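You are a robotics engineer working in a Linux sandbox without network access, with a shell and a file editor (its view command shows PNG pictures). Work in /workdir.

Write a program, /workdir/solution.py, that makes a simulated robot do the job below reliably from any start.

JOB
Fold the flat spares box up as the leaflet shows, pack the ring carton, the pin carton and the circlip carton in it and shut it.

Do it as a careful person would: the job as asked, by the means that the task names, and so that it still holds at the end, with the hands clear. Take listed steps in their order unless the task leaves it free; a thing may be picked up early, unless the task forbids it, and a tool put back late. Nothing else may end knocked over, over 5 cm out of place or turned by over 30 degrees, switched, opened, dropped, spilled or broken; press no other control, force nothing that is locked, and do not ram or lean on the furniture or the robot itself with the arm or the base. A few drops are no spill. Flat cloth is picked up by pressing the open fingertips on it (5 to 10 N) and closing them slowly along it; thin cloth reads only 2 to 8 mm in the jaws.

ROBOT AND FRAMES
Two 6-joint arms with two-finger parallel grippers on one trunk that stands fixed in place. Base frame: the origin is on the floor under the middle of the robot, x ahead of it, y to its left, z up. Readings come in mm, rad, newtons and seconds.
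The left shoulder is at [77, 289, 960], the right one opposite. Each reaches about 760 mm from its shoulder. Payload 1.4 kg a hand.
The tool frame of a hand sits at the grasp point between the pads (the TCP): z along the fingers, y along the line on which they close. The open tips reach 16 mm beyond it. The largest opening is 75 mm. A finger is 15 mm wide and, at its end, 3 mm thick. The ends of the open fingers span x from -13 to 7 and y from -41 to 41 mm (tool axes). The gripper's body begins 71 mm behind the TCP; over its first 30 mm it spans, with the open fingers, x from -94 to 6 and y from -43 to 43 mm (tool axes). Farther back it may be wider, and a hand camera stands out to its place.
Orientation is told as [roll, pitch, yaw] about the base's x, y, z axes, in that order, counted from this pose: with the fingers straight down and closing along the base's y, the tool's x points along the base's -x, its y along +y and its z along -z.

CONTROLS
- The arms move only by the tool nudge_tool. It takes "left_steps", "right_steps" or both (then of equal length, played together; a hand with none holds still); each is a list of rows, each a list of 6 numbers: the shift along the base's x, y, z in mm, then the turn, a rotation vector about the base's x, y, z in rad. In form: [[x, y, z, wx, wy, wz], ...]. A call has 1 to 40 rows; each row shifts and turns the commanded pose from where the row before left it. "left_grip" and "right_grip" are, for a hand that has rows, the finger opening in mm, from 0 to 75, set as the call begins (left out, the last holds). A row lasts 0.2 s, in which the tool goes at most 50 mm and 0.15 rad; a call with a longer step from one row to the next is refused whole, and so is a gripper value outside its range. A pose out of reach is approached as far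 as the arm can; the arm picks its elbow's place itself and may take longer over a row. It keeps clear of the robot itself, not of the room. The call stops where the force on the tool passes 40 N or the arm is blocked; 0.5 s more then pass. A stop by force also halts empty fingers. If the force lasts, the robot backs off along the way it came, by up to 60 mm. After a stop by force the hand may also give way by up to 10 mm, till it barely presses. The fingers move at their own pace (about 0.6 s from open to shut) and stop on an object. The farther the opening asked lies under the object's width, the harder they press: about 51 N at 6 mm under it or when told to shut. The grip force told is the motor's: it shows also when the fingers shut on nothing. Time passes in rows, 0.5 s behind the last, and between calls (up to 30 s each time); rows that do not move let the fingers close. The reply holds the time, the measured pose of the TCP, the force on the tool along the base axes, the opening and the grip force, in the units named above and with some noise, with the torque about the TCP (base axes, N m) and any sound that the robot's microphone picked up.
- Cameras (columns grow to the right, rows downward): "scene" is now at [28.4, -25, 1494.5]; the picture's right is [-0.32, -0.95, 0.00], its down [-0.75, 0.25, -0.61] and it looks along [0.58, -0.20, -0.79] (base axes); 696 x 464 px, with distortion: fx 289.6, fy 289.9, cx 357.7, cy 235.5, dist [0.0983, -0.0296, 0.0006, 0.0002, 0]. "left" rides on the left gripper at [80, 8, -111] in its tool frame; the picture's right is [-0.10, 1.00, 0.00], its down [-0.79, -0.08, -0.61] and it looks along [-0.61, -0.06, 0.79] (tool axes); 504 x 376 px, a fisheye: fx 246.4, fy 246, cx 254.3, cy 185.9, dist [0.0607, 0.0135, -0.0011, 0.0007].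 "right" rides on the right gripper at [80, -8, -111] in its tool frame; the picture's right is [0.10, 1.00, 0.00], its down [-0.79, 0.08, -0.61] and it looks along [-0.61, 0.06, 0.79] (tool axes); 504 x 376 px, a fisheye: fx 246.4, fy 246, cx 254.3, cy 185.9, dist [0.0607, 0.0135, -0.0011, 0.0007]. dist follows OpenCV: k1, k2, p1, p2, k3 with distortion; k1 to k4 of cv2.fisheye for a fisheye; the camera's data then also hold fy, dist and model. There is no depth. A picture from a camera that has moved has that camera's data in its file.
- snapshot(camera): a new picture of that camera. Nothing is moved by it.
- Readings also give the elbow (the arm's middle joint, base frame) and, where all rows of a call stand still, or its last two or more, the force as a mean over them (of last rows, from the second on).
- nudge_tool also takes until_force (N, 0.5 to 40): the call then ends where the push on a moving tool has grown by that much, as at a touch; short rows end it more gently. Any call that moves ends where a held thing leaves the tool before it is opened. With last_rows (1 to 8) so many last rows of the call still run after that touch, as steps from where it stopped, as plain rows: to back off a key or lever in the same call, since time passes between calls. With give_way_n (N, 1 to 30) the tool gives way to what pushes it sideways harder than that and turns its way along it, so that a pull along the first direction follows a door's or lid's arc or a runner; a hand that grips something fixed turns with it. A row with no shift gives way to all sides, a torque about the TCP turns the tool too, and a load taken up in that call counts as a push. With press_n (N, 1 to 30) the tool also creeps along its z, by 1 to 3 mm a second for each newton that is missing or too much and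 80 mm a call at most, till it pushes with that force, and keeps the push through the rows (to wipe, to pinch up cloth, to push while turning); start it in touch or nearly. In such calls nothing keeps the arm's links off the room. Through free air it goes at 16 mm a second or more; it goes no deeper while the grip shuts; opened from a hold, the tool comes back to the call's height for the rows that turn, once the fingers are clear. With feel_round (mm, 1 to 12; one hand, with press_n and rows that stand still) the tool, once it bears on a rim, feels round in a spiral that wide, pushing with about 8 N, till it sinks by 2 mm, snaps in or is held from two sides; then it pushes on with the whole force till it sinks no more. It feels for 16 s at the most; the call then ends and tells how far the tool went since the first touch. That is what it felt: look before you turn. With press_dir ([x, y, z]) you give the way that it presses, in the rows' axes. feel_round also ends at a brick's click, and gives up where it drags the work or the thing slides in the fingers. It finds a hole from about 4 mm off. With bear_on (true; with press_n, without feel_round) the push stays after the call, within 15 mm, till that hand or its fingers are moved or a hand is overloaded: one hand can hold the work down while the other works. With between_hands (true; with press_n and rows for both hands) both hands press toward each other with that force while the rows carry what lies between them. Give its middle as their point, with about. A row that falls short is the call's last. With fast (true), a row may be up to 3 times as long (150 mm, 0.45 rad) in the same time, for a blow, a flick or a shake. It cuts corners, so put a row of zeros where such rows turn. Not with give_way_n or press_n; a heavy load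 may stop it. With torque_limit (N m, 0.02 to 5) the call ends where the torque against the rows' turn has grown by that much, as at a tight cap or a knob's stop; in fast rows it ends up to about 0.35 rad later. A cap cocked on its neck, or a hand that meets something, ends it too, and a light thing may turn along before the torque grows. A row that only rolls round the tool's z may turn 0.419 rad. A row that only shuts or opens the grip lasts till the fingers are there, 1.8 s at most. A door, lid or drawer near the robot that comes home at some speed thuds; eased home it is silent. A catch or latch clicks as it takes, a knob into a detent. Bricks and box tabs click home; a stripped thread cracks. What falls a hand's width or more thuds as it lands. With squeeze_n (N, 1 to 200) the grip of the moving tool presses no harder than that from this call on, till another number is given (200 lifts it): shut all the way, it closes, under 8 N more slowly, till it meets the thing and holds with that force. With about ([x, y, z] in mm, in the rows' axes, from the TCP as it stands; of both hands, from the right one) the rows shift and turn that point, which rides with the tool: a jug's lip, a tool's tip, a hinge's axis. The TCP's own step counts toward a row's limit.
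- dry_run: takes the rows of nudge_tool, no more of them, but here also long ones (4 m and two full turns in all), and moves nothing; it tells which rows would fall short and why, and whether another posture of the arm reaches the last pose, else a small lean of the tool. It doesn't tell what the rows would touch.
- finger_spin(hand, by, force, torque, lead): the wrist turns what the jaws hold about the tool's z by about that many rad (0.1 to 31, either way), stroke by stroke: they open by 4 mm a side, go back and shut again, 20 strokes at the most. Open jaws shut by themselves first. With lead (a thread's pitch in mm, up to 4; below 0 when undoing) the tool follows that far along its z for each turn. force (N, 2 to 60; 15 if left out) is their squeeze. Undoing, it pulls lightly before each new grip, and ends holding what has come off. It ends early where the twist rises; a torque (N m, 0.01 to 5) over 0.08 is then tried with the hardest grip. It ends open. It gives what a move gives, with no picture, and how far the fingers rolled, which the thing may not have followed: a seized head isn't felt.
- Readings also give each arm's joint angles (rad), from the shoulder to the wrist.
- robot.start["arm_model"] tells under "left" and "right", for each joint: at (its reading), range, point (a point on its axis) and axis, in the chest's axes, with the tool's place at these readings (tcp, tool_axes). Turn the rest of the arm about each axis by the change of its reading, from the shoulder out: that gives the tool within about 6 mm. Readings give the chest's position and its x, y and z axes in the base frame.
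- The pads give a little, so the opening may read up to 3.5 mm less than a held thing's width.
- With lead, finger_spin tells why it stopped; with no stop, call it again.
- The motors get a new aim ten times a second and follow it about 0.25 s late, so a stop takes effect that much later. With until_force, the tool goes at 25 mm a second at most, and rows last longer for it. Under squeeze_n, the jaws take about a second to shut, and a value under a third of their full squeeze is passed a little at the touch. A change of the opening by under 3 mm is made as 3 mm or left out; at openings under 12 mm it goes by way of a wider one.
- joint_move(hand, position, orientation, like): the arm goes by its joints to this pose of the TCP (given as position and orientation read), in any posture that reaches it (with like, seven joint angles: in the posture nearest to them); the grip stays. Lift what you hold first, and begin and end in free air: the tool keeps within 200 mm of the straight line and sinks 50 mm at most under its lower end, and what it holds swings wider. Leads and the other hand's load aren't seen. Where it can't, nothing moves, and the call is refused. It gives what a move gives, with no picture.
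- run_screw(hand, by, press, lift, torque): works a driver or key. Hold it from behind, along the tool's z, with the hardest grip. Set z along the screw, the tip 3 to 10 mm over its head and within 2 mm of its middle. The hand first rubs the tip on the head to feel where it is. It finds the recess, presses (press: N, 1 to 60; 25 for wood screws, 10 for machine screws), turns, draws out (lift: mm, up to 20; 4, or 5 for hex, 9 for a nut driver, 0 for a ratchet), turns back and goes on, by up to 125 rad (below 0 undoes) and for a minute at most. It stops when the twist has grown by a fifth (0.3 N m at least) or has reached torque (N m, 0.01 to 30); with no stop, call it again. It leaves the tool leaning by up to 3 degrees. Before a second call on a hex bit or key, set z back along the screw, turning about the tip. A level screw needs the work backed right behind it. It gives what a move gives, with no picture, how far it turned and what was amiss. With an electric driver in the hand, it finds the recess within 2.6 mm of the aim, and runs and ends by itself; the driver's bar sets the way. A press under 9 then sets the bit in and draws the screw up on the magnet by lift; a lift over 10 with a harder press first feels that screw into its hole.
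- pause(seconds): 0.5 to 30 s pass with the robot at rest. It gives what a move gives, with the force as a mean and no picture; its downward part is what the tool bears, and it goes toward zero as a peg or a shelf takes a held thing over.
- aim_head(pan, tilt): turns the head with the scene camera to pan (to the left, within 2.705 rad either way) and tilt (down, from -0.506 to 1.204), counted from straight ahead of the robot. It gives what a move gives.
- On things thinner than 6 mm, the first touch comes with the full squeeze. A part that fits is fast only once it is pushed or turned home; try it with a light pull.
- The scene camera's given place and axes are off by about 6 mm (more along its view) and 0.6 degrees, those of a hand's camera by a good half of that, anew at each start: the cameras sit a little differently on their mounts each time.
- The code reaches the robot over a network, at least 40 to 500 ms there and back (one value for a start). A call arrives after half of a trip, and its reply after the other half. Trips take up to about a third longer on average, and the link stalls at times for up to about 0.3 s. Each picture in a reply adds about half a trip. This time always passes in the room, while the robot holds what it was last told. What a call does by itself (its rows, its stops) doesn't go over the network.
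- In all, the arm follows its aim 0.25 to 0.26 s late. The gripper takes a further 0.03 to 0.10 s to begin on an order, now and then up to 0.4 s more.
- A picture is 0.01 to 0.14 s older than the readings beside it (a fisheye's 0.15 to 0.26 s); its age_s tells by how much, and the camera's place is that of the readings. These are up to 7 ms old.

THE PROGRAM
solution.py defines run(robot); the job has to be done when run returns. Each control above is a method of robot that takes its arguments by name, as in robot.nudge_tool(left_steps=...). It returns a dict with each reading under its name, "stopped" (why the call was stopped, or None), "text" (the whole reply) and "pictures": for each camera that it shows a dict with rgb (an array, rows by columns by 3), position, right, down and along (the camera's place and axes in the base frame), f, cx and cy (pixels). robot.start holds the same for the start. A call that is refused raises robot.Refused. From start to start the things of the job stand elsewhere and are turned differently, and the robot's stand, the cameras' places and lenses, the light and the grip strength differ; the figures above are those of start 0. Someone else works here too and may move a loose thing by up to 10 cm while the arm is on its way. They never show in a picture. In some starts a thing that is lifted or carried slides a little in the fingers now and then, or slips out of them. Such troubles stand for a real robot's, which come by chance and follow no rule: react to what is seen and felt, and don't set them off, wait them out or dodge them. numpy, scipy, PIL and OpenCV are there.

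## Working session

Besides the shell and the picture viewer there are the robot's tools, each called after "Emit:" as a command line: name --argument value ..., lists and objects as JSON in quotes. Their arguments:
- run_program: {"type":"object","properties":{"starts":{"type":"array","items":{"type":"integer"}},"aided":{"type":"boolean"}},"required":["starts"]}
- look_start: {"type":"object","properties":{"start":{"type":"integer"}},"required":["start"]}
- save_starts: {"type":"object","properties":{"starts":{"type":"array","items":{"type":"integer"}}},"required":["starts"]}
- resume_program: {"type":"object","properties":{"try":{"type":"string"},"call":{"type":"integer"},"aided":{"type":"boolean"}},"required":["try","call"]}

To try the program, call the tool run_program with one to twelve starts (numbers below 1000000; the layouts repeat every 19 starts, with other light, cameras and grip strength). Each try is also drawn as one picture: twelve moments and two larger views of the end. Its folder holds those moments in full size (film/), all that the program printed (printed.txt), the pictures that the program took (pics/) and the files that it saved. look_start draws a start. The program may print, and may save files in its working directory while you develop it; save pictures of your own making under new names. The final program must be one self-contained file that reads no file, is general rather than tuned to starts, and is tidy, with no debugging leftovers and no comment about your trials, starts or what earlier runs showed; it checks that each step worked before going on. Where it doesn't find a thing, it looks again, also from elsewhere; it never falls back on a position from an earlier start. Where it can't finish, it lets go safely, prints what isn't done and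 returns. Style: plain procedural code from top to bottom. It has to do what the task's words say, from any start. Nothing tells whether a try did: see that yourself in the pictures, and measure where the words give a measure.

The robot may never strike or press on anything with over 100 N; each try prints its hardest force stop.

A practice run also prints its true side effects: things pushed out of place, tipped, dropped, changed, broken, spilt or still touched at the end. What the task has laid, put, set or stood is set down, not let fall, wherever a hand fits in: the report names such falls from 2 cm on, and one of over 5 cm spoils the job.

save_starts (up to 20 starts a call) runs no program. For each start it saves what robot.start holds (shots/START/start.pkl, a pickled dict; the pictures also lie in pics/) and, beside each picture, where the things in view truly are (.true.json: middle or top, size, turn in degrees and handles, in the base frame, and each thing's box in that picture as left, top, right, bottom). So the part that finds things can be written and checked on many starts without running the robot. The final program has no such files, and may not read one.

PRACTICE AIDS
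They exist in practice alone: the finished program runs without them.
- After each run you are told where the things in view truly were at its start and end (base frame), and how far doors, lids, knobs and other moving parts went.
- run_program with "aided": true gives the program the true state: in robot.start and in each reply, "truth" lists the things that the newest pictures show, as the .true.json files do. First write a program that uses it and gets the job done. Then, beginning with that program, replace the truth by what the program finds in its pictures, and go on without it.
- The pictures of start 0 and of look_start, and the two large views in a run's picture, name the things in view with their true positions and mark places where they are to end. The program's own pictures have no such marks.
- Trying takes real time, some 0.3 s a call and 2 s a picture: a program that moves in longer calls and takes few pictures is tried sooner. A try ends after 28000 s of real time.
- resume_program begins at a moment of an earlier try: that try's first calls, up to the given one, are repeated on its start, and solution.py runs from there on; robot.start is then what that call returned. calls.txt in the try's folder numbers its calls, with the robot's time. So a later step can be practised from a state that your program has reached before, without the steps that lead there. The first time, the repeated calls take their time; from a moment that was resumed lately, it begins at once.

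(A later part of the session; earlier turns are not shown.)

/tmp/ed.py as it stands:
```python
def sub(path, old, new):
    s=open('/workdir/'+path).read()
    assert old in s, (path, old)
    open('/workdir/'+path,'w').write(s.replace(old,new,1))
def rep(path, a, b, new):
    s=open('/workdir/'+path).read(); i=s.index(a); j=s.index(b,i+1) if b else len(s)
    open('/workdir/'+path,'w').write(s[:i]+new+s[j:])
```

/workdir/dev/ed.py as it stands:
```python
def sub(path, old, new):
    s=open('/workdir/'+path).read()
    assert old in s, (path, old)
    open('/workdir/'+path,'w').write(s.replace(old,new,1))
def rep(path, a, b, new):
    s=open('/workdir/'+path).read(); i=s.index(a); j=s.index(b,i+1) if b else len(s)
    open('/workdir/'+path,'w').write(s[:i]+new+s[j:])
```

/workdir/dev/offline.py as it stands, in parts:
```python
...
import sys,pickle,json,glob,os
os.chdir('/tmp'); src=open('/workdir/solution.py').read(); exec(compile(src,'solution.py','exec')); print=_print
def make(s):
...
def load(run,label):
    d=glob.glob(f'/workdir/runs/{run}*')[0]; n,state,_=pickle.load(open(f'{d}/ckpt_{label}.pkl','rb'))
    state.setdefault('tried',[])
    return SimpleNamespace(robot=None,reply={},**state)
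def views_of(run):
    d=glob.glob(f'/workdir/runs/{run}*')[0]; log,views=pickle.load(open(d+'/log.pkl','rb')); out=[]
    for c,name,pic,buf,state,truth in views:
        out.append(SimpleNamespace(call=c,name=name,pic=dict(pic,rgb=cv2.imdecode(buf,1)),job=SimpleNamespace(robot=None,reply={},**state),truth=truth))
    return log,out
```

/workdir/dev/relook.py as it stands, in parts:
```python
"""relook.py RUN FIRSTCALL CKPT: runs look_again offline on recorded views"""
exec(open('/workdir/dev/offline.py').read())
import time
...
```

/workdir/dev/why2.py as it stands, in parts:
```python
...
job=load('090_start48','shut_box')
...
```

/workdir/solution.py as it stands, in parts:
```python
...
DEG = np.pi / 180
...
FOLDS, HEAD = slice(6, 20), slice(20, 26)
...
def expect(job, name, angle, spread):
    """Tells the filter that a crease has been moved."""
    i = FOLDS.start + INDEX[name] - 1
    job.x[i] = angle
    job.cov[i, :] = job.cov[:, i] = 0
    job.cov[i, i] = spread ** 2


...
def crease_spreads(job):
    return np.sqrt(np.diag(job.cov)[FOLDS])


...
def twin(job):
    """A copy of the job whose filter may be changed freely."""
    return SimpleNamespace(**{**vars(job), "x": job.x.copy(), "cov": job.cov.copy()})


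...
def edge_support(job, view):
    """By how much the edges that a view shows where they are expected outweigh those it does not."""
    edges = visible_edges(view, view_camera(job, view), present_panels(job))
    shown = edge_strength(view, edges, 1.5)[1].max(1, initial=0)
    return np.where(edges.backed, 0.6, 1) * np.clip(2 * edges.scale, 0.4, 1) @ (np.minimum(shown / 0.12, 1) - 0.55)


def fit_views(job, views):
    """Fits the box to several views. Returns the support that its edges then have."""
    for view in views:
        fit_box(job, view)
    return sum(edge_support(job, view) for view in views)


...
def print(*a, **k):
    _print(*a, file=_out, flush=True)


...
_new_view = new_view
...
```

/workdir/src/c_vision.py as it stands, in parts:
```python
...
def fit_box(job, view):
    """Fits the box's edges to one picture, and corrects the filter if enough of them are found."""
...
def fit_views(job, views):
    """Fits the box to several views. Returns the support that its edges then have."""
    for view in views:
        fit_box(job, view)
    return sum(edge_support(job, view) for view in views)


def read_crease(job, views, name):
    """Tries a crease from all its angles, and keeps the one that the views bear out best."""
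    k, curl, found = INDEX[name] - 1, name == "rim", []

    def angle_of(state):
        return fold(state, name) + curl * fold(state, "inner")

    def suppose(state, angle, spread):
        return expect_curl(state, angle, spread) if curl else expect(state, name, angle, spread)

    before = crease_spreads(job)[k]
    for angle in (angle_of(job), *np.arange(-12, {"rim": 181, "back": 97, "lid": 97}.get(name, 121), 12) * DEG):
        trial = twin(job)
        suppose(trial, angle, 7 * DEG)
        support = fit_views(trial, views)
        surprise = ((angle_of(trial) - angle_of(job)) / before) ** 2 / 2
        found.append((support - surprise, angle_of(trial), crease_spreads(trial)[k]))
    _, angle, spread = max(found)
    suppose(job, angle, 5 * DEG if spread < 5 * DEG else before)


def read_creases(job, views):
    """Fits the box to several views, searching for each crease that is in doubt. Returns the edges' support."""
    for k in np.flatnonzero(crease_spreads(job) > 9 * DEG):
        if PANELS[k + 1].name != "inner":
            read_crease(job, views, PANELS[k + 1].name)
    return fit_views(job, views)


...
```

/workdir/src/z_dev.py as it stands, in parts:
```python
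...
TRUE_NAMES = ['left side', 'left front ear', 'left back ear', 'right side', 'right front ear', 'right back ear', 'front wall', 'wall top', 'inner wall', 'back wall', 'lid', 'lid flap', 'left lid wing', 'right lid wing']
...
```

```bash
cd /workdir; cat src/l_lid.py src/n_shut.py
```

```text
# ---------------------------------------------------------------- back wall, wings and flap

WING_STANDS = [(425, 45, 32), (430, 110, 45)]
ANY_GRIP = [(slant, up) for slant in (-30, -15, 0, 15, 30) for up in (1, -1)]


def grip_frames(spot, grips):
    """Tool poses in a panel's frame whose fingertips reach over its far edge to spot.

    Each grip is a slant (degrees) and the sign of the tool's y along the panel's normal.
    """
    ways = [(-spin(2, slant * DEG) @ EY, up * EZ) for slant, up in grips]
    rots = np.array([np.column_stack([np.cross(up, way), up, way]) for way, up in ways])
    return np.array([*spot, 0]) - rots @ TIP, rots


def grip_path(stages, name, frames):
    """Tool poses (candidate, stage) that ride with a panel."""
    poses = [stage[INDEX[name]] for stage in stages]
    return np.stack([place(pose, frames[0]) for pose in poses], 1), np.stack([pose[1] @ frames[1] for pose in poses], 1)


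def bending_wrench(job, poses, name, spot):
    """Force and moment at a spot of a panel that hold the creases between it and the floor at their angles."""
    point = place(poses[INDEX[name]], [*spot, 0])
    rows, moments = [], []
    for k in PANELS[INDEX[name]].line:
        panel, rest = PANELS[k], job.x[FOLDS][k - 1]
        axis = poses[k][1] @ panel.axis
        rows.append(np.r_[np.cross(axis, point - place(poses[k], panel.point)), 150 * axis])
        strain = (crease_angle(poses, k) - rest) / max(13 * DEG, 0.9 * rest)
        moments.append(crease_moment(panel.name) * np.clip(strain, -1, 1))
    return np.linalg.lstsq(np.array(rows), moments, rcond=0.02)[0] * [1, 1, 1, 150, 150, 150]


def key_stages(job, keys, count):
    return stroke_stages(job, SimpleNamespace(keys=keys, pushes=np.zeros(len(keys))), count)[0]


def plan_grip(job, move):
    """Each of the move's ways lists crease angles: it is held at the last but one and let go at the last."""
    options = []
    for keys in move.ways:
        stages = key_stages(job, keys[:-1], 7) + [folded(job, keys[-1])]
        stages = stages[:1] + stages + stages[-1:]
        for spot in move.spots:
            frames = grip_frames(spot, move.grips)
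            positions, rots = grip_path(stages, move.panel, frames)
            positions[:, [0, -1]] -= move.approach * rots[..., 2][:, [0, -1]]
            wrenches = np.array([bending_wrench(job, poses, move.panel, spot) for poses in stages])
            wrenches[-2:] = 0
            for hand in HANDS:
                rated = path_costs(job, hand, positions, rots, 3, stages, wrenches, move.touched, FINGER_SIDE != 0)
                options += [SimpleNamespace(hand=hand, cost=rated.costs[i] + 1 + rots[k, :, 2, 2].max(),
                                            balls=rated.balls[i], aimed=rated.aimed[i], rot=rots[k, 0], at=spot,
                                            frame=(frames[0][k:k + 1], frames[1][k:k + 1]), keys=list(keys),
                                            points=positions[k] + rots[k] @ TIP, forces=wrenches[:, :3])
                            for i, k in enumerate(rated.keep)]
    return pair_up(job, options, move.support, stages)


def riding_path(move, plan, stages):
    positions, rots = grip_path(stages, move.panel, plan.frame)
    return positions[0], rots[0]


def turn_gripped(job, move, plan):
    """Shuts the jaws on a panel, turns it, holds it till its creases have set, turns it back and lets go."""
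    hand = plan.hand
    stages = key_stages(job, plan.keys[:-1], 30)
    path = riding_path(move, plan, stages)
    wrenches = np.array([bending_wrench(job, poses, move.panel, plan.at) for poses in stages])
    job.arms[hand].gripping = True
    follow(job, {hand: (path[0][:1], path[1][:1])}, {hand: 0}, rest=8, squeeze_n=45)
    if not 0.7 < job.arms[hand].opening < 7:
        raise Failed(f"the {hand} hand missed the card")
    if follow(job, {hand: path}, pushes={hand: wrenches}) or job.arms[hand].opening < 0.7:
        raise Failed(f"the {hand} hand lost the card")
    for name, (angle, spread) in move.resting.items():
        expect(job, name, angle * DEG, spread * DEG)
    wait(job, 3)
    path = riding_path(move, plan, key_stages(job, plan.keys[-2:], 12))
    follow(job, {hand: path}, pushes={hand: np.linspace(0.8, 0, 12)[:, None] * wrenches[-1]})
    open_jaws(job, hand, 26)
    position, rot = tool_pose(job, hand)
    slide(job, hand, (position - (move.approach + 5) * rot[:, 2], rot), 12)
    glance(job, hand)


def grip_and_turn(job, move, plan):
    hand = plan.hand
    take_hold(job, plan)
    position, rot = (a[0] for a in riding_path(move, plan, [present_panels(job)]))
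    travel(job, hand, (position - move.approach * rot[:, 2], rot), 45)
    glance(job, hand)
    plan.keys[0] = {name: fold(job, name) for name in plan.keys[0]}
    pose = tuple(a[0] for a in riding_path(move, plan, [present_panels(job)]))
    slide(job, hand, pose, 10)
    settle(job, hand, pose)
    turn_gripped(job, move, plan)


def scoop_path(job, move, plan):
    """Tool positions by which the lower finger gets under the raised lid and lifts it into the jaws."""
    stages = key_stages(job, [{name: fold(job, name) for name in plan.keys[0]}, plan.keys[0]], 12)
    edge = np.array([place(poses[INDEX["flap"]], [plan.at[0], 292, 0]) for poses in stages])
    end, rot = (a[0] for a in riding_path(move, plan, stages[-1:]))
    normal, steps = stages[-1][INDEX["lid"]][1][:, 2], np.arange(12)
    return (end + edge - edge[-1] + np.outer(np.interp(steps, [0, 2, 8, 11], [8, 22, 22, 0]), normal)
            - np.outer(np.interp(steps, [0, 3, 9], [34, 34, 0]), rot[:, 2])), rot, normal


def scoop_and_turn(job, move, plan):
    hand = plan.hand
    take_hold(job, plan)
    path, rot, normal = scoop_path(job, move, plan)
    travel(job, hand, (path[0] - 40 * rot[:, 2], rot), 48)
    glance(job, hand)
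    path, rot, normal = scoop_path(job, move, plan)
    slide(job, hand, (path[0], rot), 12)
    through(job, hand, path[1:10], rot, np.zeros(3), np.outer(np.minimum(np.arange(9) / 3, 1), 0.9 * normal))
    turn_gripped(job, move, plan)


def angles_of(names, *rows):
    return [{name: angle * DEG for name, angle in zip(names, row)} for row in rows]


def lid_edge_move(job):
    return lift_move("lid", "flap", [(u, 292) for u in (0, -40, 40)], 40, {"back": 7 * DEG, "flap": 4 * DEG}, 45)


def back_move(job):
    ways = [angles_of(("back", "lid"), (max(10, fold(job, "back") / DEG), 42), (50, 32), (88, lid), (51, lid))
            for lid in (12, 4)]
    return SimpleNamespace(planner=plan_grip, player=scoop_and_turn, liked=FLAT_STANDS, fair=4.0, support="floor",
                           panel="lid", ways=ways, spots=[(u, 234) for u in (-40, 0, 40)], grips=ANY_GRIP,
                           touched=["lid", "flap"], approach=20, resting={"back": (44, 12), "lid": (17, 12)})


def raise_back(job):
    for attempt in range(8):
        if fold(job, "back") > 33 * DEG:
            return
        low = place(present_panels(job)[INDEX["flap"]], [0, 292, 0])[2] < job.x[2] + 32
        try_move(job, lid_edge_move(job) if low else back_move(job), max(attempt - 1, 0))
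    raise Failed("the back wall does not come up")


def hinge_move(job):
    """Bends the crease between the back wall and the lid, so that the wings stand high enough to be gripped."""
    back, lid = fold(job, "back") / DEG, fold(job, "lid") / DEG
    ways = [angles_of(("back", "lid"), (back, lid), (held, 60), (held, 36)) for held in (max(back, 44), 38)]
    return SimpleNamespace(planner=plan_grip, player=grip_and_turn, liked=FLAT_STANDS, fair=4.0, support="floor",
                           panel="lid", ways=ways, spots=[(u, 234) for u in (-40, 0, 40)], grips=ANY_GRIP,
                           touched=["lid", "flap"], approach=72, resting={"back": (42, 10), "lid": (32, 10)})


def wing_move(job, s):
    name = "wing" + TAG[s]
    back, now = fold(job, "back") / DEG, fold(job, name) / DEG
    ways = [angles_of(("back", name), (back, now), (back + more, now + 40), (back + more, 157), (back + more, 91))
            for more in (0, -15, 15)]
    resting = {name: (89, 3), "back": (back, 12), "lid": (fold(job, "lid") / DEG, 6), "flap": (-8, 7)}
    return SimpleNamespace(planner=plan_grip, player=grip_and_turn, liked=WING_STANDS, fair=3.5, support="front",
                           panel=name, ways=ways, spots=[(s * 122, 220)], grips=[(-s * a, -s) for a in (0, 10, 20, 30)],
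                           touched=[name, "lid", "~flap"], approach=45, resting=resting)


def flap_move(job):
    names = ("back", "lid", "flap")
    ways = [angles_of(names, [fold(job, name) / DEG for name in names], (back, 14, 102), (back, 14, 60))
            for back in (25, 15)]
    return SimpleNamespace(planner=plan_grip, player=grip_and_turn, liked=WING_STANDS + FLAT_STANDS, fair=4.0,
                           support="front", panel="flap", ways=ways, spots=[(u, 272) for u in (-20, 0, 20)],
                           grips=ANY_GRIP, touched=["flap"], approach=45,
                           resting={"flap": (57, 4), "back": (20, 14), "lid": (13, 7)})


def fold_wings(job):
    for s in TAG:
        for attempt in range(5):
            if fold(job, "wing" + TAG[s]) > (81 if attempt < 3 else 76) * DEG:
                break
            if s < 0 and attempt % 2 == 0 and fold(job, "back") + fold(job, "lid") < 66 * DEG:
                try_move(job, hinge_move(job), attempt // 2)
            try_move(job, wing_move(job, s), attempt)
        else:
            raise Failed("a wing of the lid does not stay folded in")
    for attempt in range(5):
        if fold(job, "flap") > 43 * DEG:
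            return
        try_move(job, flap_move(job), attempt)
    raise Failed("the lid's flap does not stay folded in")


# ---------------------------------------------------------------- shutting the lid

TUCK_LID = 64 * DEG  # the lid's angle at which the flap is pushed over the front wall


def lid_track(job, u, bases, count, every=1):
    """Tool poses (candidate, stage) in which the open hand's front finger brings the lid up and over till it is ajar."""
    back, lid = fold(job, "back") / DEG, fold(job, "lid") / DEG
    edge = place(present_panels(job)[INDEX["lid"]], [0, 252.6, 0])[2] - table_height(job)
    pitch = np.interp(edge, [60, 76], [-22, -36])
    # Rows: back wall, lid and the hand's pitch in degrees, the finger's depth past the lid's edge, and its push.
    # The finger goes low early: from higher up it would bend the lid first, and the wings would jam on the back ears.
    rows = np.array([(back, lid, pitch, 22, 0.8), (max(45, back + 5), max(24, lid), -36, 75, 1.5),
                     (88, max(24, lid), -36, 80, 2.2), (90, max(52, lid + 3), -34, 70, 1.6)])
    table = between(rows, np.interp(np.linspace(*rows[[0, 3], :2].sum(1), count), rows[:, :2].sum(1), range(4)))
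    stages = [folded(job, dict(back=row[0] * DEG, lid=row[1] * DEG)) for row in table]
    box = box_pose(job.x)[1]
    turns = table[:, 2:3] * DEG * box[:, 0]
    rots = turn(turns) @ bases[:, None]
    points = claw_points(WIDE, [-np.sign(bases[0, :, 1] @ box[:, 1])])[::every]
    lids = [poses[INDEX["lid"]] for poses in stages]
    positions = [touch_positions(rots[:, k], points, place(lid, [u, 252.6, 0]), lid[1][:, 1], lid[1][:, 2], table[k, 3])[0]
                 for k, lid in enumerate(lids)]
    normals = np.array([lid[1][:, 2] for lid in lids])
    return SimpleNamespace(stages=stages, points=np.stack(positions, 1), rots=rots, turns=turns, normals=normals,
                           forces=table[:, 4:] * normals, steering=0.08)


def lid_stop(job, position, rot, angle):
    """The tool's position, in line with position, at which its rear finger stands just behind the back wall
    and its front finger holds the lid down to angle."""
    box = box_pose(job.x)
    claws = turned(box[1].T @ rot, claw_points(WIDE))
    front = claws[:, 1] < np.median(claws[:, 1])
    v = WALL_V + 5 - claws[~front, 1].min()
    out = np.array([0, np.cos(angle), np.sin(angle)])
    height = (HALF_CARD - ((claws[front] + [0, v - WALL_V, -WALL_H]) @ out).min()) / out[2]
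    return place(box, [local(box, position)[0], v, height])


def tuck_track(job, u):
    """The track on which a fingertip pushes the flap upright."""
    back, lid, flap = (fold(job, name) for name in ("back", "lid", "flap"))
    stages = [folded(job, dict(flap=angle)) for angle in np.linspace(flap, 1.5 * np.pi - back - lid, 12)]
    inward = box_pose(job.x)[1][:, 1]
    points = np.array([place(poses[INDEX["flap"]], [u, 292, -HALF_CARD]) for poses in stages]) - 8 * EZ
    points[:, 2] = np.maximum(points[:, 2], job.x[2] + 55)
    return SimpleNamespace(points=np.vstack([points, points[-1] + 6 * inward]), normals=np.tile(inward, (13, 1)),
                           forces=np.outer([*np.linspace(1, 3.5, 12), 4], inward), steering=0.08)


def tuck_choices(job, hand):
    inward = box_pose(job.x)[1][:, 1]
    rots = tool_choices(heading_of(inward), [15], np.arange(-36, 37, 12), [90, 270])
    tips = TIP + 2.5 * np.sign(rots[:, :, 1] @ inward)[:, None] * EY
    us = np.repeat([-20, 0, 20], len(rots))
    rots, tips = np.tile(rots, (3, 1, 1)), np.tile(tips, (3, 1))
    points = in_box(job, us[:, None, None] * EX + [[0, -100, 76], [0, -56, 62]])
    stages = [folded(job, dict(back=np.pi / 2, lid=TUCK_LID, flap=flap * DEG)) for flap in (57, 115)]
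    rated = path_costs(job, hand, points - np.einsum("nij,nj->ni", rots, tips)[:, None], np.repeat(rots[:, None], 2, 1),
                       0, stages, 4 * inward, ("flap", "lid", *FRONT_PANELS), FINGER_SIDE != 0)
    rated.rots, rated.tips, rated.us = rots[rated.keep], tips[rated.keep], us[rated.keep]
    rated.costs += 1 + rated.rots[:, 2, 2] + 0.005 * np.abs(rated.us)
    return rated


def plan_shut(job, move):
    tucks, options = {hand: tuck_choices(job, hand) for hand in HANDS}, []
    touched = ["lid", "flap", "back", "back ear-", "back ear+"]
    for u, twist in grid_points([-30, 0, 30], [90, 270], [0])[:, :2]:
        bases = tool_choices(box_heading(job, -EY), [0], np.arange(-30, 31, 10), [twist])
        track = lid_track(job, u, bases, 7, 3)
        start = track.points[:, :1] - 35 * track.rots[:, :1, :, 2] - 8 * track.normals[0]
        stops = [[lid_stop(job, position, rot, angle) for angle in (TUCK_LID, np.pi / 2)]
                 for position, rot in zip(track.points[:, -1], track.rots[:, -1])]
        positions, rots = np.concatenate([start, track.points, stops], 1), track.rots[:, [0, *range(7), 6, 6]]
        forces = np.vstack([np.zeros(3), track.forces, -2 * EZ, -6 * EZ])
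        for hand in HANDS:
            rated = path_costs(job, hand, positions, rots, WIDE, track.stages[:1] + track.stages, forces, touched,
                               FINGER_SIDE != 0)
            rated.costs += 3 * (1 + bases[rated.keep, 2, 2]) + 0.003 * abs(u)
            tuck = tucks[OTHER[hand]]
            for i in best_few(rated, 6) if len(tuck.keep) else ():
                costs = (tuck.costs + crowding(arms_gap(tuck.balls, rated.balls[i, -2:]).min(1), 16, 40)
                         + crowding(arms_gap(tuck.aimed, rated.aimed[i, -2:]).min(1), 14, 30))
                k = costs.argmin()
                pusher = SimpleNamespace(hand=OTHER[hand], rot=tuck.rots[k], tip=tuck.tips[k], at=tuck.us[k])
                options.append(SimpleNamespace(hand=hand, cost=rated.costs[i] + costs[k], balls=rated.balls[i, :-2],
                                               aimed=rated.aimed[i, :-2], rot=bases[rated.keep[i]], tip=np.zeros(3), at=u,
                                               points=track.points[0], forces=track.forces, pusher=pusher))
    return pair_up(job, options, "rim", track.stages)


def bring_lid_over(job, plan):
    hand = plan.hand
    track = lid_track(job, plan.at, plan.rot[None], 20)
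    rot = track.rots[0, 0]
    travel(job, hand, (track.points[0, 0] - 35 * rot[:, 2] - 8 * track.normals[0], rot), WIDE)
    glance(job, hand)
    track = lid_track(job, plan.at, plan.rot[None], 20)
    track.points = track.points[0]
    slide(job, hand, (track.points[0] - 6 * track.normals[0], track.rots[0, 0]), 8)
    expect(job, "back", 70 * DEG, 15 * DEG)
    expect(job, "lid", 40 * DEG, 15 * DEG)
    if push_along(job, plan, track, 30, 1, 25)[0] < 17:
        raise Failed("the lid did not come over")
    plan.rot = track.rots[0, -1]
    expect(job, "back", 88 * DEG, 2 * DEG)
    expect(job, "lid", 52 * DEG, 5 * DEG)
    expect(job, "flap", min(fold(job, "flap"), 65 * DEG), 6 * DEG)


def lower_lid(job, plan, angle, force):
    """Presses the lid down to an angle. Returns the force that it last took."""
    here, down = tool_pose(job, plan.hand)[0], np.tile(-EZ, (4, 1))
    goal = lid_stop(job, here, plan.rot, angle)
    track = SimpleNamespace(points=np.linspace([*goal[:2], here[2]], goal, 4), normals=down, forces=force * down, steering=0.05)
    expect(job, "lid", angle, 4 * DEG)
    return push_along(job, plan, track, 12, 4, 15)[1] if here[2] > goal[2] + 1 else force * down[0]


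def set_lid_ajar(job, plan):
    """Holds the lid so high that the upright flap clears the front wall, and corrects it by eye."""
    force = lower_lid(job, plan, TUCK_LID, 1.6)
    for _ in range(4):
        glance(job, plan.pusher.hand)
        miss = fold(job, "back") + fold(job, "lid") - np.pi / 2 - TUCK_LID
        if abs(miss) < 2.5 * DEG:
            return
        goal = tool_pose(job, plan.hand)[0] + np.clip(70 * miss, -8, 14) * EZ
        through(job, plan.hand, [goal] * 2, plan.rot, plan.tip, [force] * 2, rest=1)
        expect(job, "lid", fold(job, "lid") - miss, 5 * DEG)
    glance(job, plan.pusher.hand)


def draw_back(job, hand, offsets):
    """Takes a hand off the box through offsets in the box frame, as far as it reaches."""
    position, rot = tool_pose(job, hand)
    job.arms[hand].holds = None
    points = position + np.array(offsets) @ box_pose(job.x)[1].T
    reached = np.cumprod(motor_joints(job, hand, points, np.tile(rot, (len(points), 1, 1)))[1] > 0) > 0
    if reached.any():
        through(job, hand, points[reached], rot, np.zeros(3), free=True)
    if not reached.all():
        stand_off(job, hand, 20)


def tuck_flap(job, plan):
    """While one hand holds the lid ajar, the other pushes the flap upright and keeps it so till it is in the box."""
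    pusher, holder = plan.pusher, job.arms[plan.hand]
    draw_back(job, pusher.hand, [(0, 0, 0), (0, -2, 3), (0, -14, 8), (0, -28, 16), (0, -40, 24)])
    travel(job, pusher.hand, at_tip(in_box(job, [pusher.at, -100, 76]), pusher.rot, pusher.tip))
    set_lid_ajar(job, plan)
    track = tuck_track(job, pusher.at)
    slide(job, pusher.hand, at_tip(track.points[0] - 5 * track.normals[0], pusher.rot, pusher.tip), 8, tip=pusher.tip)
    holder.holds, holder.hold_aim = np.zeros(3), holder.aim.copy()
    pusher.force = push_along(job, pusher, track, 9, 1.5, 12)[1]
    holder.holds = None
    reach = box_tip(job, pusher)[1]
    if reach < -60:
        raise Failed("the flap did not go over the front wall")
    for angle, back in ((70, 2.5), (75, 4.25), (80, 5.5)):
        lean_on(job, pusher, [pusher.at, reach - back, 56], [0, 3.5, 0], 2)
        lower_lid(job, plan, angle * DEG, 4)
    draw_back(job, pusher.hand, [(0, -1, 0), (0, -5, 3), (0, -14, 10), (0, -25, 25)])


def shut_lid(job, move, plan):
    take_hold(job, plan)
    bring_lid_over(job, plan)
    tuck_flap(job, plan)
    lower_lid(job, plan, 92 * DEG, 5)
    wait(job, 3)
    draw_back(job, plan.hand, [(0, min(up, 10), up) for up in (1, 3, 5, 8, 11, 14, 18, 22, 35, 50)])
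    for name, angle in (("back", 88), ("lid", 93), ("flap", 86)):
        expect(job, name, angle * DEG, 20 * DEG)


def is_shut(job):
    """With the hands clear, looks whether the lid lies on the box and hides the cartons."""
    let_go(job)
    doubt(job, PANELS[INDEX["flap"]].line, 20 * DEG)
    view = look_again(job)
    return (fold(job, "back") + fold(job, "lid") > 172 * DEG
            and not any(find_carton(job, view, name, job.x[:3], 90) for name in CARTON_SIZE))


def shut_box(job):
    move = SimpleNamespace(planner=plan_shut, player=shut_lid, liked=FLAT_STANDS + WING_STANDS, fair=1.8, panel="flap")
    for attempt in range(7):
        try_move(job, move, attempt)
        if is_shut(job):
            return
        if attempt % 2 and min(fold(job, "flap") - 43 * DEG, fold(job, "wing-") - 76 * DEG, fold(job, "wing+") - 76 * DEG) < 0:
            fold_wings(job)
    raise Failed("the lid does not stay shut")


# ---------------------------------------------------------------- the job

STEPS = [("finding the flat box", survey),
         ("standing the side walls up", raise_sides),
         ("folding the ears in", fold_ears),
         ("raising the front wall", raise_front),
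         ("rolling the inner wall over till its tabs click", lock_front),
         ("squaring the back ears", square_back_ears),
         ("raising the back wall", raise_back),
         ("folding the lid's wings and flap", fold_wings),
         ("packing the cartons", pack_cartons),
         ("shutting the lid", shut_box)]


def run(robot):
    job = new_job(robot)
    for k, (_, step) in enumerate(STEPS):
        try:
            step(job)
        except (Failed, robot.Refused) as trouble:
            print(f"Stopped, as {trouble}. Not done: {'; '.join(what for what, _ in STEPS[k:])}.")
            break
    else:
        print("The box is folded, packed and shut.")
    try:
        let_go(job)
    except (Failed, robot.Refused) as trouble:
        print(f"The hands are not both clear, as {trouble}.")
```

```bash
cd /workdir; cat > /tmp/t.py <<'E'
src0=open('/workdir/dev/offline.py').read().replace("/workdir/solution.py","/workdir/runs/113_start93/solution.py")
exec(src0)
log,V=views_of('113_start93')
V=[v for v in V if 70<=v.call<=72]; job=V[0].job
views=[_new_view(u.job,u.name,u.pic) for u in V]
_rc=read_crease
def read_crease(job,views,name):
    for a in range(-12,121,12):
        t=twin(job); expect(t,name,a*DEG,7*DEG); s=fit_views(t,views); print('   ',a,round(s,1),(t.x[FOLDS][:3]/DEG).round(),[round(float(edge_support(t,v)),1) for v in views]) if name=='back ear-' else 0
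    _rc(job,views,name); print(name,(job.x[FOLDS]/DEG).round(),(crease_spreads(job)/DEG).round())
_read(job,views); print((job.x[FOLDS]/DEG).round())
E
python3 /tmp/t.py
```

```text
side- [82.  0.  0. -0. -0.  0.  0.  0.  0.  0.  0. -0. -0.  0.] [ 5. 10. 10.  0.  0.  0.  0.  0.  0.  0.  0.  0.  0.  0.]
front ear- [82. -1.  0. -0. -0.  0.  0.  0.  0.  0.  0. -0. -0.  0.] [ 5.  5. 10.  0.  0.  0.  0.  0.  0.  0.  0.  0.  0.  0.]
    -12 67.3 [ 78.  -2. -12.] [17.2, 40.9, 9.3]
    0 67.0 [78. -2.  0.] [17.6, 40.9, 8.5]
    12 66.7 [78. -2.  4.] [14.6, 40.9, 11.2]
    24 63.0 [78. -2. 25.] [10.5, 40.9, 11.7]
    36 61.2 [78. -2. 35.] [10.0, 40.9, 10.4]
    48 61.1 [78. -2. 48.] [9.2, 40.9, 11.0]
    60 74.6 [75. -1. 60.] [21.4, 41.3, 11.9]
    72 74.6 [75. -1. 72.] [21.4, 41.3, 11.9]
    84 78.6 [75. -1. 87.] [25.4, 41.3, 11.9]
    96 78.1 [75. -1. 96.] [26.3, 39.9, 11.9]
    108 66.6 [ 78.  -2. 108.] [16.1, 38.5, 11.9]
    120 66.5 [ 78.  -2. 111.] [16.0, 38.5, 11.9]
back ear- [82. -1. 87. -0. -0.  0.  0.  0.  0.  0.  0. -0. -0.  0.] [5. 5. 5. 0. 0. 0. 0. 0. 0. 0. 0. 0. 0. 0.]
[75. -1. 88. -0.  0.  0.  0.  0.  0.  0.  0. -0. -0.  0.]
```

```bash
cd /workdir; cat > dev/bench.py <<'E'
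"""bench.py VARIANT RUNGLOB: the crease search on recorded views against the truth"""
exec(open('/workdir/dev/offline.py').read())
import time
cv2.setNumThreads(1)
var=sys.argv[1]; res=[]
s=open('/workdir/src/c_vision.py').read()
if 'L' in var:
    exec(s[s.index('def read_crease('):s.index('def read_creases')].replace("((angle_of(trial) - angle_of(job)) / before) ** 2 / 2","3 * np.log1p(((angle_of(trial) - angle_of(job)) / before) ** 2 / 2)"))
if 'F' in var:
    def fit_views(job,views):
        for view in sorted(views,key=lambda v:-np.linalg.norm(v.camera[0]-job.x[:3])): fit_box(job,view)
        return sum(edge_support(job,view) for view in views)
for d in sorted(glob.glob('/workdir/runs/'+sys.argv[2])):
    run=os.path.basename(d); log,V=views_of(run); i=0
    while i<len(V)-2:
        g=V[i:i+3]
        if g[2].call-g[0].call==2 and len({v.name for v in g})==3:
            i+=3; job=g[0].job
            if crease_spreads(job).max()<9*DEG: continue
            T={}; [T.update(v.truth) for v in g]
            t=np.array([T.get(n,{}).get('now',np.nan) for n in TRUE_NAMES])
            doubted=crease_spreads(job)>9*DEG
            if (np.abs(t-job.x[FOLDS]/DEG)[~doubted]>12).any(): continue
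            views=[_new_view(u.job,u.name,u.pic) for u in g]
            t0=time.process_time(); _read(job,views)
            res.append((run,g[0].call,t,job.x[FOLDS]/DEG,doubted,_fit_share(views),time.process_time()-t0))
        else: i+=1
pickle.dump(res,open('/tmp/bench_%s.pkl'%var,'wb'))
E
cat > dev/bench_show.py <<'E'
import sys,pickle,numpy as np
S=['s-','fe-','be-','s+','fe+','be+','fr','rim','in','bk','lid','flp','w-','w+']
for var in sys.argv[1:]:
    R=pickle.load(open('/tmp/bench_%s.pkl'%var,'rb')); out=[]; E=[]
    for run,c,t,e,d,sh,tt in R:
        err=np.abs(t-e); err[7]=abs(t[7]+t[8]-e[7]-e[8]); err[8]=0
        E+=list(err[d&np.isfinite(err)])
        out+=['%s:%d %s %.0f/%.0f'%(run[9:],c,S[k],t[k],e[k]) for k in np.flatnonzero(err>12)]
    E=np.array(E); print(var,len(R),'groups; mean %.2f >6: %d >12: %d; share<.65: %d, mean %.3f; cpu %.1f'%(np.minimum(E,15).mean(),(E>6).sum(),len(out),sum(r[5]<.65 for r in R),np.mean([r[5] for r in R]),np.mean([r[6] for r in R]))); print('   ','; '.join(out))
E
export OMP_NUM_THREADS=1 OPENBLAS_NUM_THREADS=1; (python3 dev/bench.py L '113*'; python3 dev/bench.py GF '113*') & python3 dev/bench.py G '113*'; wait; python3 dev/bench_show.py L G GF
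```

```text
Still running in the background as job /tmp/bash_jobs.1000/ded9299ff3dc (pid 22710).
```

```bash
cat /tmp/bash_jobs.1000/ded9299ff3dc/stdout /tmp/bash_jobs.1000/ded9299ff3dc/stderr
```

```text
L 261 groups; mean 2.77 >6: 37 >12: 10; share<.65: 5, mean 0.895; cpu 2.2
    87:109 be- -0/16; 87:113 be- -0/16; 90:227 s- 79/96; 93:70 be- -0/88; 95:332 s- 89/102; 95:332 fe- 90/76; 95:332 rim 79/70; 95:475 flp -1/-14; 96:73 s- 76/98; 98:237 be+ 77/62
G 261 groups; mean 2.75 >6: 38 >12: 9; share<.65: 6, mean 0.894; cpu 2.2
    87:109 be- -0/15; 87:113 be- -0/16; 90:227 s- 79/96; 95:332 s- 89/103; 95:332 rim 79/73; 95:475 flp -1/-14; 96:73 s- 76/98; 96:242 fe+ 78/64; 98:237 be+ 77/65
GF 261 groups; mean 2.53 >6: 31 >12: 7; share<.65: 3, mean 0.896; cpu 2.3
    87:109 be- -0/14; 87:113 be- -0/16; 88:74 fe- -1/14; 89:198 fe+ 80/97; 90:227 s- 79/96; 95:332 rim 79/70; 96:73 s- 76/98
```

```bash
cd /workdir; cat > /tmp/e.py <<'E'
exec(open('/workdir/dev/ed.py').read())
sub('src/c_vision.py','''    """Fits the box to several views. Returns the support that its edges then have."""
    for view in views:
''','''    """Fits the box to several views, the farthest first. Returns the support that its edges then have."""
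    for view in sorted(views, key=lambda view: -np.linalg.norm(view.camera[0] - job.x[:3])):
''')
E
python3 /tmp/e.py; ./build.py all
```

```text
(no output)
```

Emit:
run_program --starts '[93,98,120,121,122,123,124,125,126,127,128,129]' --aided true

```text
start 93: the program ran to its end; ended at 1321 s after 631 calls; force stops 0; side effects: none; picture: runs/114_start93/film.png
truly, at the start (base frame, mm): flat spares box middle [427.0, 135.0, 741.0], turned 36.0 degrees; ring carton middle [315.0, -131.0, 749.0], turned -164.0 degrees; flat spares box inside top [426.0, 136.0, 743.0], turned 36.0 degrees; pin carton middle [535.0, -163.0, 750.0], turned -39.0 degrees; circlip carton middle [515.0, -101.0, 749.0], turned -160.0 degrees; flat spares box left back ear middle [274.0, 142.0, 741.0], turned to 0.0 degrees (shut 90.0, open 0.0); flat spares box left side middle [329.0, 65.0, 741.0], turned to 0.0 degrees (shut 90.0, open 0.0); flat spares box back wall middle [371.0, 213.0, 741.0], turned to -0.0 degrees (shut 90.0, open 0.0); flat spares box left lid wing middle [227.0, 224.0, 741.0], turned to 0.0 degrees (shut 90.0, open 0.0); flat spares box left front ear middle [386.0, -15.0, 741.0], turned to -0.0 degrees (shut 90.0, open 0.0); flat spares box lid middle [319.0, 286.0, 741.0], turned to -0.0 degrees (shut 90.0, open 0.0); flat spares box front wall middle [483.0, 57.0, 741.0], turned to -0.0 degrees (shut 90.0, open 0.0); flat spares box wall top middle [499.0, 35.0, 741.0], turned to -0.0 degrees (shut 90.0, open 0.0); flat spares box inner wall middle [515.0, 13.0, 741.0], turned to -0.0 degrees (shut 90.0, open 0.0); flat spares box right back ear middle [469.0, 283.0, 741.0], turned to 0.0 degrees (shut 90.0, open 0.0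); flat spares box right side middle [525.0, 205.0, 741.0], turned to 0.0 degrees (shut 90.0, open 0.0)
truly, at the end (base frame, mm): flat spares box middle [428.0, 56.0, 741.0], turned 28.0 degrees; flat spares box inside top [428.0, 57.0, 743.0], turned 28.0 degrees; flat spares box back wall middle [394.0, 120.0, 766.0], turned to 87.5 degrees (shut 90.0, open 0.0); flat spares box lid middle [425.0, 62.0, 786.0], turned to 95.0 degrees (shut 90.0, open 0.0); flat spares box right side middle [513.0, 102.0, 766.0], turned to 89.7 degrees (shut 90.0, open 0.0)
truly, parts that move: flat spares box left back ear turns from 90 (shut) to 0 (open) degrees: 0 at the start, 0 to 150.7 on the way, 89.6 at the end; flat spares box left side turns from 90 (shut) to 0 (open) degrees: 0 at the start, 0 to 133.9 on the way, 89.7 at the end; flat spares box back wall turns from 90 (shut) to 0 (open) degrees: -0 at the start, -0.6 to 90.5 on the way, 87.5 at the end; flat spares box left lid wing turns from 90 (shut) to 0 (open) degrees: 0 at the start, -1.3 to 151.9 on the way, 87.8 at the end; flat spares box left front ear turns from 90 (shut) to 0 (open) degrees: -0 at the start, -0 to 128.8 on the way, 89.6 at the end; flat spares box lid turns from 90 (shut) to 0 (open) degrees: -0 at the start, -0 to 95 on the way, 95 at the end; flat spares box front wall turns from 90 (shut) to 0 (open) degrees: -0 at the start, -0.1 to 99.1 on the way, 89.4 at the end; flat spares box wall top turns from 90 (shut) to 0 (open) degrees: -0 at the start, -0 to 97.8 on the way, 89.3 at the end

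start 98: the program ran to its end; ended at 1403 s after 670 calls; force stops 0; side effects: none; picture: runs/114_start98/film.png
truly, at the start (base frame, mm): flat spares box middle [465.0, 247.0, 741.0], turned -160.0 degrees; ring carton middle [431.0, -119.0, 749.0], turned -96.0 degrees; flat spares box inside top [466.0, 246.0, 743.0], turned -160.0 degrees; pin carton middle [531.0, -169.0, 750.0], turned 56.0 degrees; circlip carton middle [362.0, -13.0, 749.0], turned 164.0 degrees; flat spares box right side middle [352.0, 205.0, 741.0], turned to 0.0 degrees (shut 90.0, open 0.0); flat spares box right back ear middle [385.0, 116.0, 741.0], turned to 0.0 degrees (shut 90.0, open 0.0); flat spares box right front ear middle [318.0, 297.0, 741.0], turned to -0.0 degrees (shut 90.0, open 0.0); flat spares box back wall middle [498.0, 157.0, 741.0], turned to -0.0 degrees (shut 90.0, open 0.0); flat spares box front wall middle [432.0, 337.0, 741.0], turned to -0.0 degrees (shut 90.0, open 0.0); flat spares box right lid wing middle [427.0, 32.0, 741.0], turned to 0.0 degrees (shut 90.0, open 0.0); flat spares box wall top middle [422.0, 363.0, 741.0], turned to -0.0 degrees (shut 90.0, open 0.0); flat spares box inner wall middle [413.0, 388.0, 741.0], turned to 0.0 degrees (shut 90.0, open 0.0); flat spares box lid middle [530.0, 73.0, 741.0], turned to 0.0 degrees (shut 90.0, open 0.0); flat spares box left side middle [578.0, 289.0, 741.0], turned to 0.0 degrees (shut 90.0, open 0.0); flat spares box left back ear middle [611.0, 200.0, 741.0], turned to 0.0 degrees (shut 90.0, open 0.0)
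truly, at the end (base frame, mm): flat spares box inside top [429.0, 39.0, 743.0], turned 0.0 degrees; flat spares box left back ear middle [359.0, 105.0, 766.0], turned to 89.4 degrees (shut 90.0, open 0.0); flat spares box back wall middle [429.0, 110.0, 766.0], turned to 87.4 degrees (shut 90.0, open 0.0); flat spares box left lid wing middle [337.0, 41.0, 771.0], turned to 87.8 degrees (shut 90.0, open 0.0); flat spares box lid middle [429.0, 44.0, 789.0], turned to 93.3 degrees (shut 90.0, open 0.0); flat spares box left side middle [333.0, 37.0, 766.0], turned to 89.6 degrees (shut 90.0, open 0.0); flat spares box wall top middle [430.0, -32.0, 790.0], turned to 89.3 degrees (shut 90.0, open 0.0)
truly, parts that move: flat spares box right side turns from 90 (shut) to 0 (open) degrees: 0 at the start, 0 to 131.6 on the way, 89.2 at the end; flat spares box right back ear turns from 90 (shut) to 0 (open) degrees: 0 at the start, 0 to 156.5 on the way, 92.4 at the end; flat spares box right front ear turns from 90 (shut) to 0 (open) degrees: -0 at the start, -0 to 133.5 on the way, 89.6 at the end; flat spares box back wall turns from 90 (shut) to 0 (open) degrees: -0 at the start, -1.1 to 90.6 on the way, 87.4 at the end; flat spares box front wall turns from 90 (shut) to 0 (open) degrees: -0 at the start, -0.1 to 100.8 on the way, 89.4 at the end; flat spares box right lid wing turns from 90 (shut) to 0 (open) degrees: 0 at the start, 0 to 156.1 on the way, 89.5 at the end; flat spares box wall top turns from 90 (shut) to 0 (open) degrees: -0 at the start, -0 to 98.3 on the way, 89.3 at the end; flat spares box inner wall turns from 90 (shut) to 0 (open) degrees: 0 at the start, 0 to 108.9 on the way, 89.8 at the end

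start 120: the program ran to its end; ended at 1262 s after 579 calls; force stops 0; side effects: none; picture: runs/114_start120/film.png
truly, at the start (base frame, mm): flat spares box middle [428.0, 57.0, 741.0], turned -3.0 degrees; ring carton middle [625.0, -139.0, 749.0], turned -59.0 degrees; flat spares box inside top [428.0, 59.0, 743.0], turned -3.0 degrees; pin carton middle [462.0, -198.0, 750.0], turned 113.0 degrees; circlip carton middle [343.0, -167.0, 749.0], turned 13.0 degrees; flat spares box left side middle [308.0, 63.0, 741.0], turned to 0.0 degrees (shut 90.0, open 0.0); flat spares box left back ear middle [312.0, 158.0, 741.0], turned to 0.0 degrees (shut 90.0, open 0.0); flat spares box back wall middle [433.0, 153.0, 741.0], turned to -0.0 degrees (shut 90.0, open 0.0); flat spares box left front ear middle [303.0, -34.0, 741.0], turned to -0.0 degrees (shut 90.0, open 0.0); flat spares box left lid wing middle [327.0, 252.0, 741.0], turned to 0.0 degrees (shut 90.0, open 0.0); flat spares box front wall middle [423.0, -38.0, 741.0], turned to -0.0 degrees (shut 90.0, open 0.0); flat spares box lid middle [437.0, 243.0, 741.0], turned to -0.0 degrees (shut 90.0, open 0.0); flat spares box wall top middle [422.0, -66.0, 741.0], turned to -0.0 degrees (shut 90.0, open 0.0); flat spares box inner wall middle [421.0, -93.0, 741.0], turned to -0.0 degrees (shut 90.0, open 0.0); flat spares box right side middle [549.0, 51.0, 741.0], turned to 0.0 degrees (shut 90.0, open 0.0); flat spares box right back ear middle [553.0, 147.0, 741.0], turned to 0.0 degrees (shut 90.0, open 0.0)
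truly, at the end (base frame, mm): flat spares box middle [425.0, 49.0, 742.0], turned 4.0 degrees; ring carton middle [625.0, -139.0, 749.0], turned -59.0 degrees; flat spares box inside top [425.0, 51.0, 743.0], turned 4.0 degrees; pin carton middle [462.0, -198.0, 750.0], turned 113.0 degrees; circlip carton middle [343.0, -167.0, 749.0], turned 13.0 degrees; flat spares box lid flap middle [407.0, 321.0, 741.0], turned to 0.0 degrees (shut 90.0, open 0.0); flat spares box left lid wing middle [303.0, 230.0, 742.0], turned to 0.1 degrees (shut 90.0, open 0.0); flat spares box lid middle [413.0, 235.0, 741.0], turned to -0.0 degrees (shut 90.0, open 0.0); flat spares box left back ear middle [345.0, 117.0, 771.0], turned to 80.2 degrees (shut 90.0, open 0.0); flat spares box right lid wing middle [522.0, 246.0, 742.0], turned to 1.2 degrees (shut 90.0, open 0.0); flat spares box back wall middle [419.0, 145.0, 742.0], turned to -0.0 degrees (shut 90.0, open 0.0); flat spares box right back ear middle [495.0, 127.0, 770.0], turned to 80.7 degrees (shut 90.0, open 0.0); flat spares box wall top middle [432.0, -49.0, 785.0], turned to 32.3 degrees (shut 90.0, open 0.0); flat spares box left side middle [324.0, 42.0, 765.0], turned to 77.6 degrees (shut 90.0, open 0.0); flat spares box left front ear middle [357.0, -29.0, 771.0], turned to 79.5 degrees (shut 90.0, open 0.0); flat spares box inner wall middle [431.0, -27.0, 797.0], turned to 70.6 degrees (shut 90.0, open 0.0)
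truly, parts that move: flat spares box left side turns from 90 (shut) to 0 (open) degrees: 0 at the start, 0 to 130.6 on the way, 77.6 at the end; flat spares box left back ear turns from 90 (shut) to 0 (open) degrees: 0 at the start, -1.5 to 144.6 on the way, 80.2 at the end; flat spares box back wall turns from 90 (shut) to 0 (open) degrees: -0 at the start, -0.2 to 0.3 on the way, -0 at the end; flat spares box left front ear turns from 90 (shut) to 0 (open) degrees: -0 at the start, -0 to 130.2 on the way, 79.5 at the end; flat spares box left lid wing turns from 90 (shut) to 0 (open) degrees: 0 at the start, 0 to 0.1 on the way, 0.1 at the end; flat spares box front wall turns from 90 (shut) to 0 (open) degrees: -0 at the start, -0.1 to 100.2 on the way, 56.1 at the end; flat spares box lid turns from 90 (shut) to 0 (open) degrees: -0 at the start, -0 to -0 on the way, -0 at the end; flat spares box wall top turns from 90 (shut) to 0 (open) degrees: -0 at the start, -1.4 to 67.5 on the way, 32.3 at the end

start 121: the program ran to its end; ended at 1438 s after 680 calls; force stops 0; side effects: kit rings was dropped, not set down; ring carton was let fall 6 cm into its place; picture: runs/114_start121/film.png
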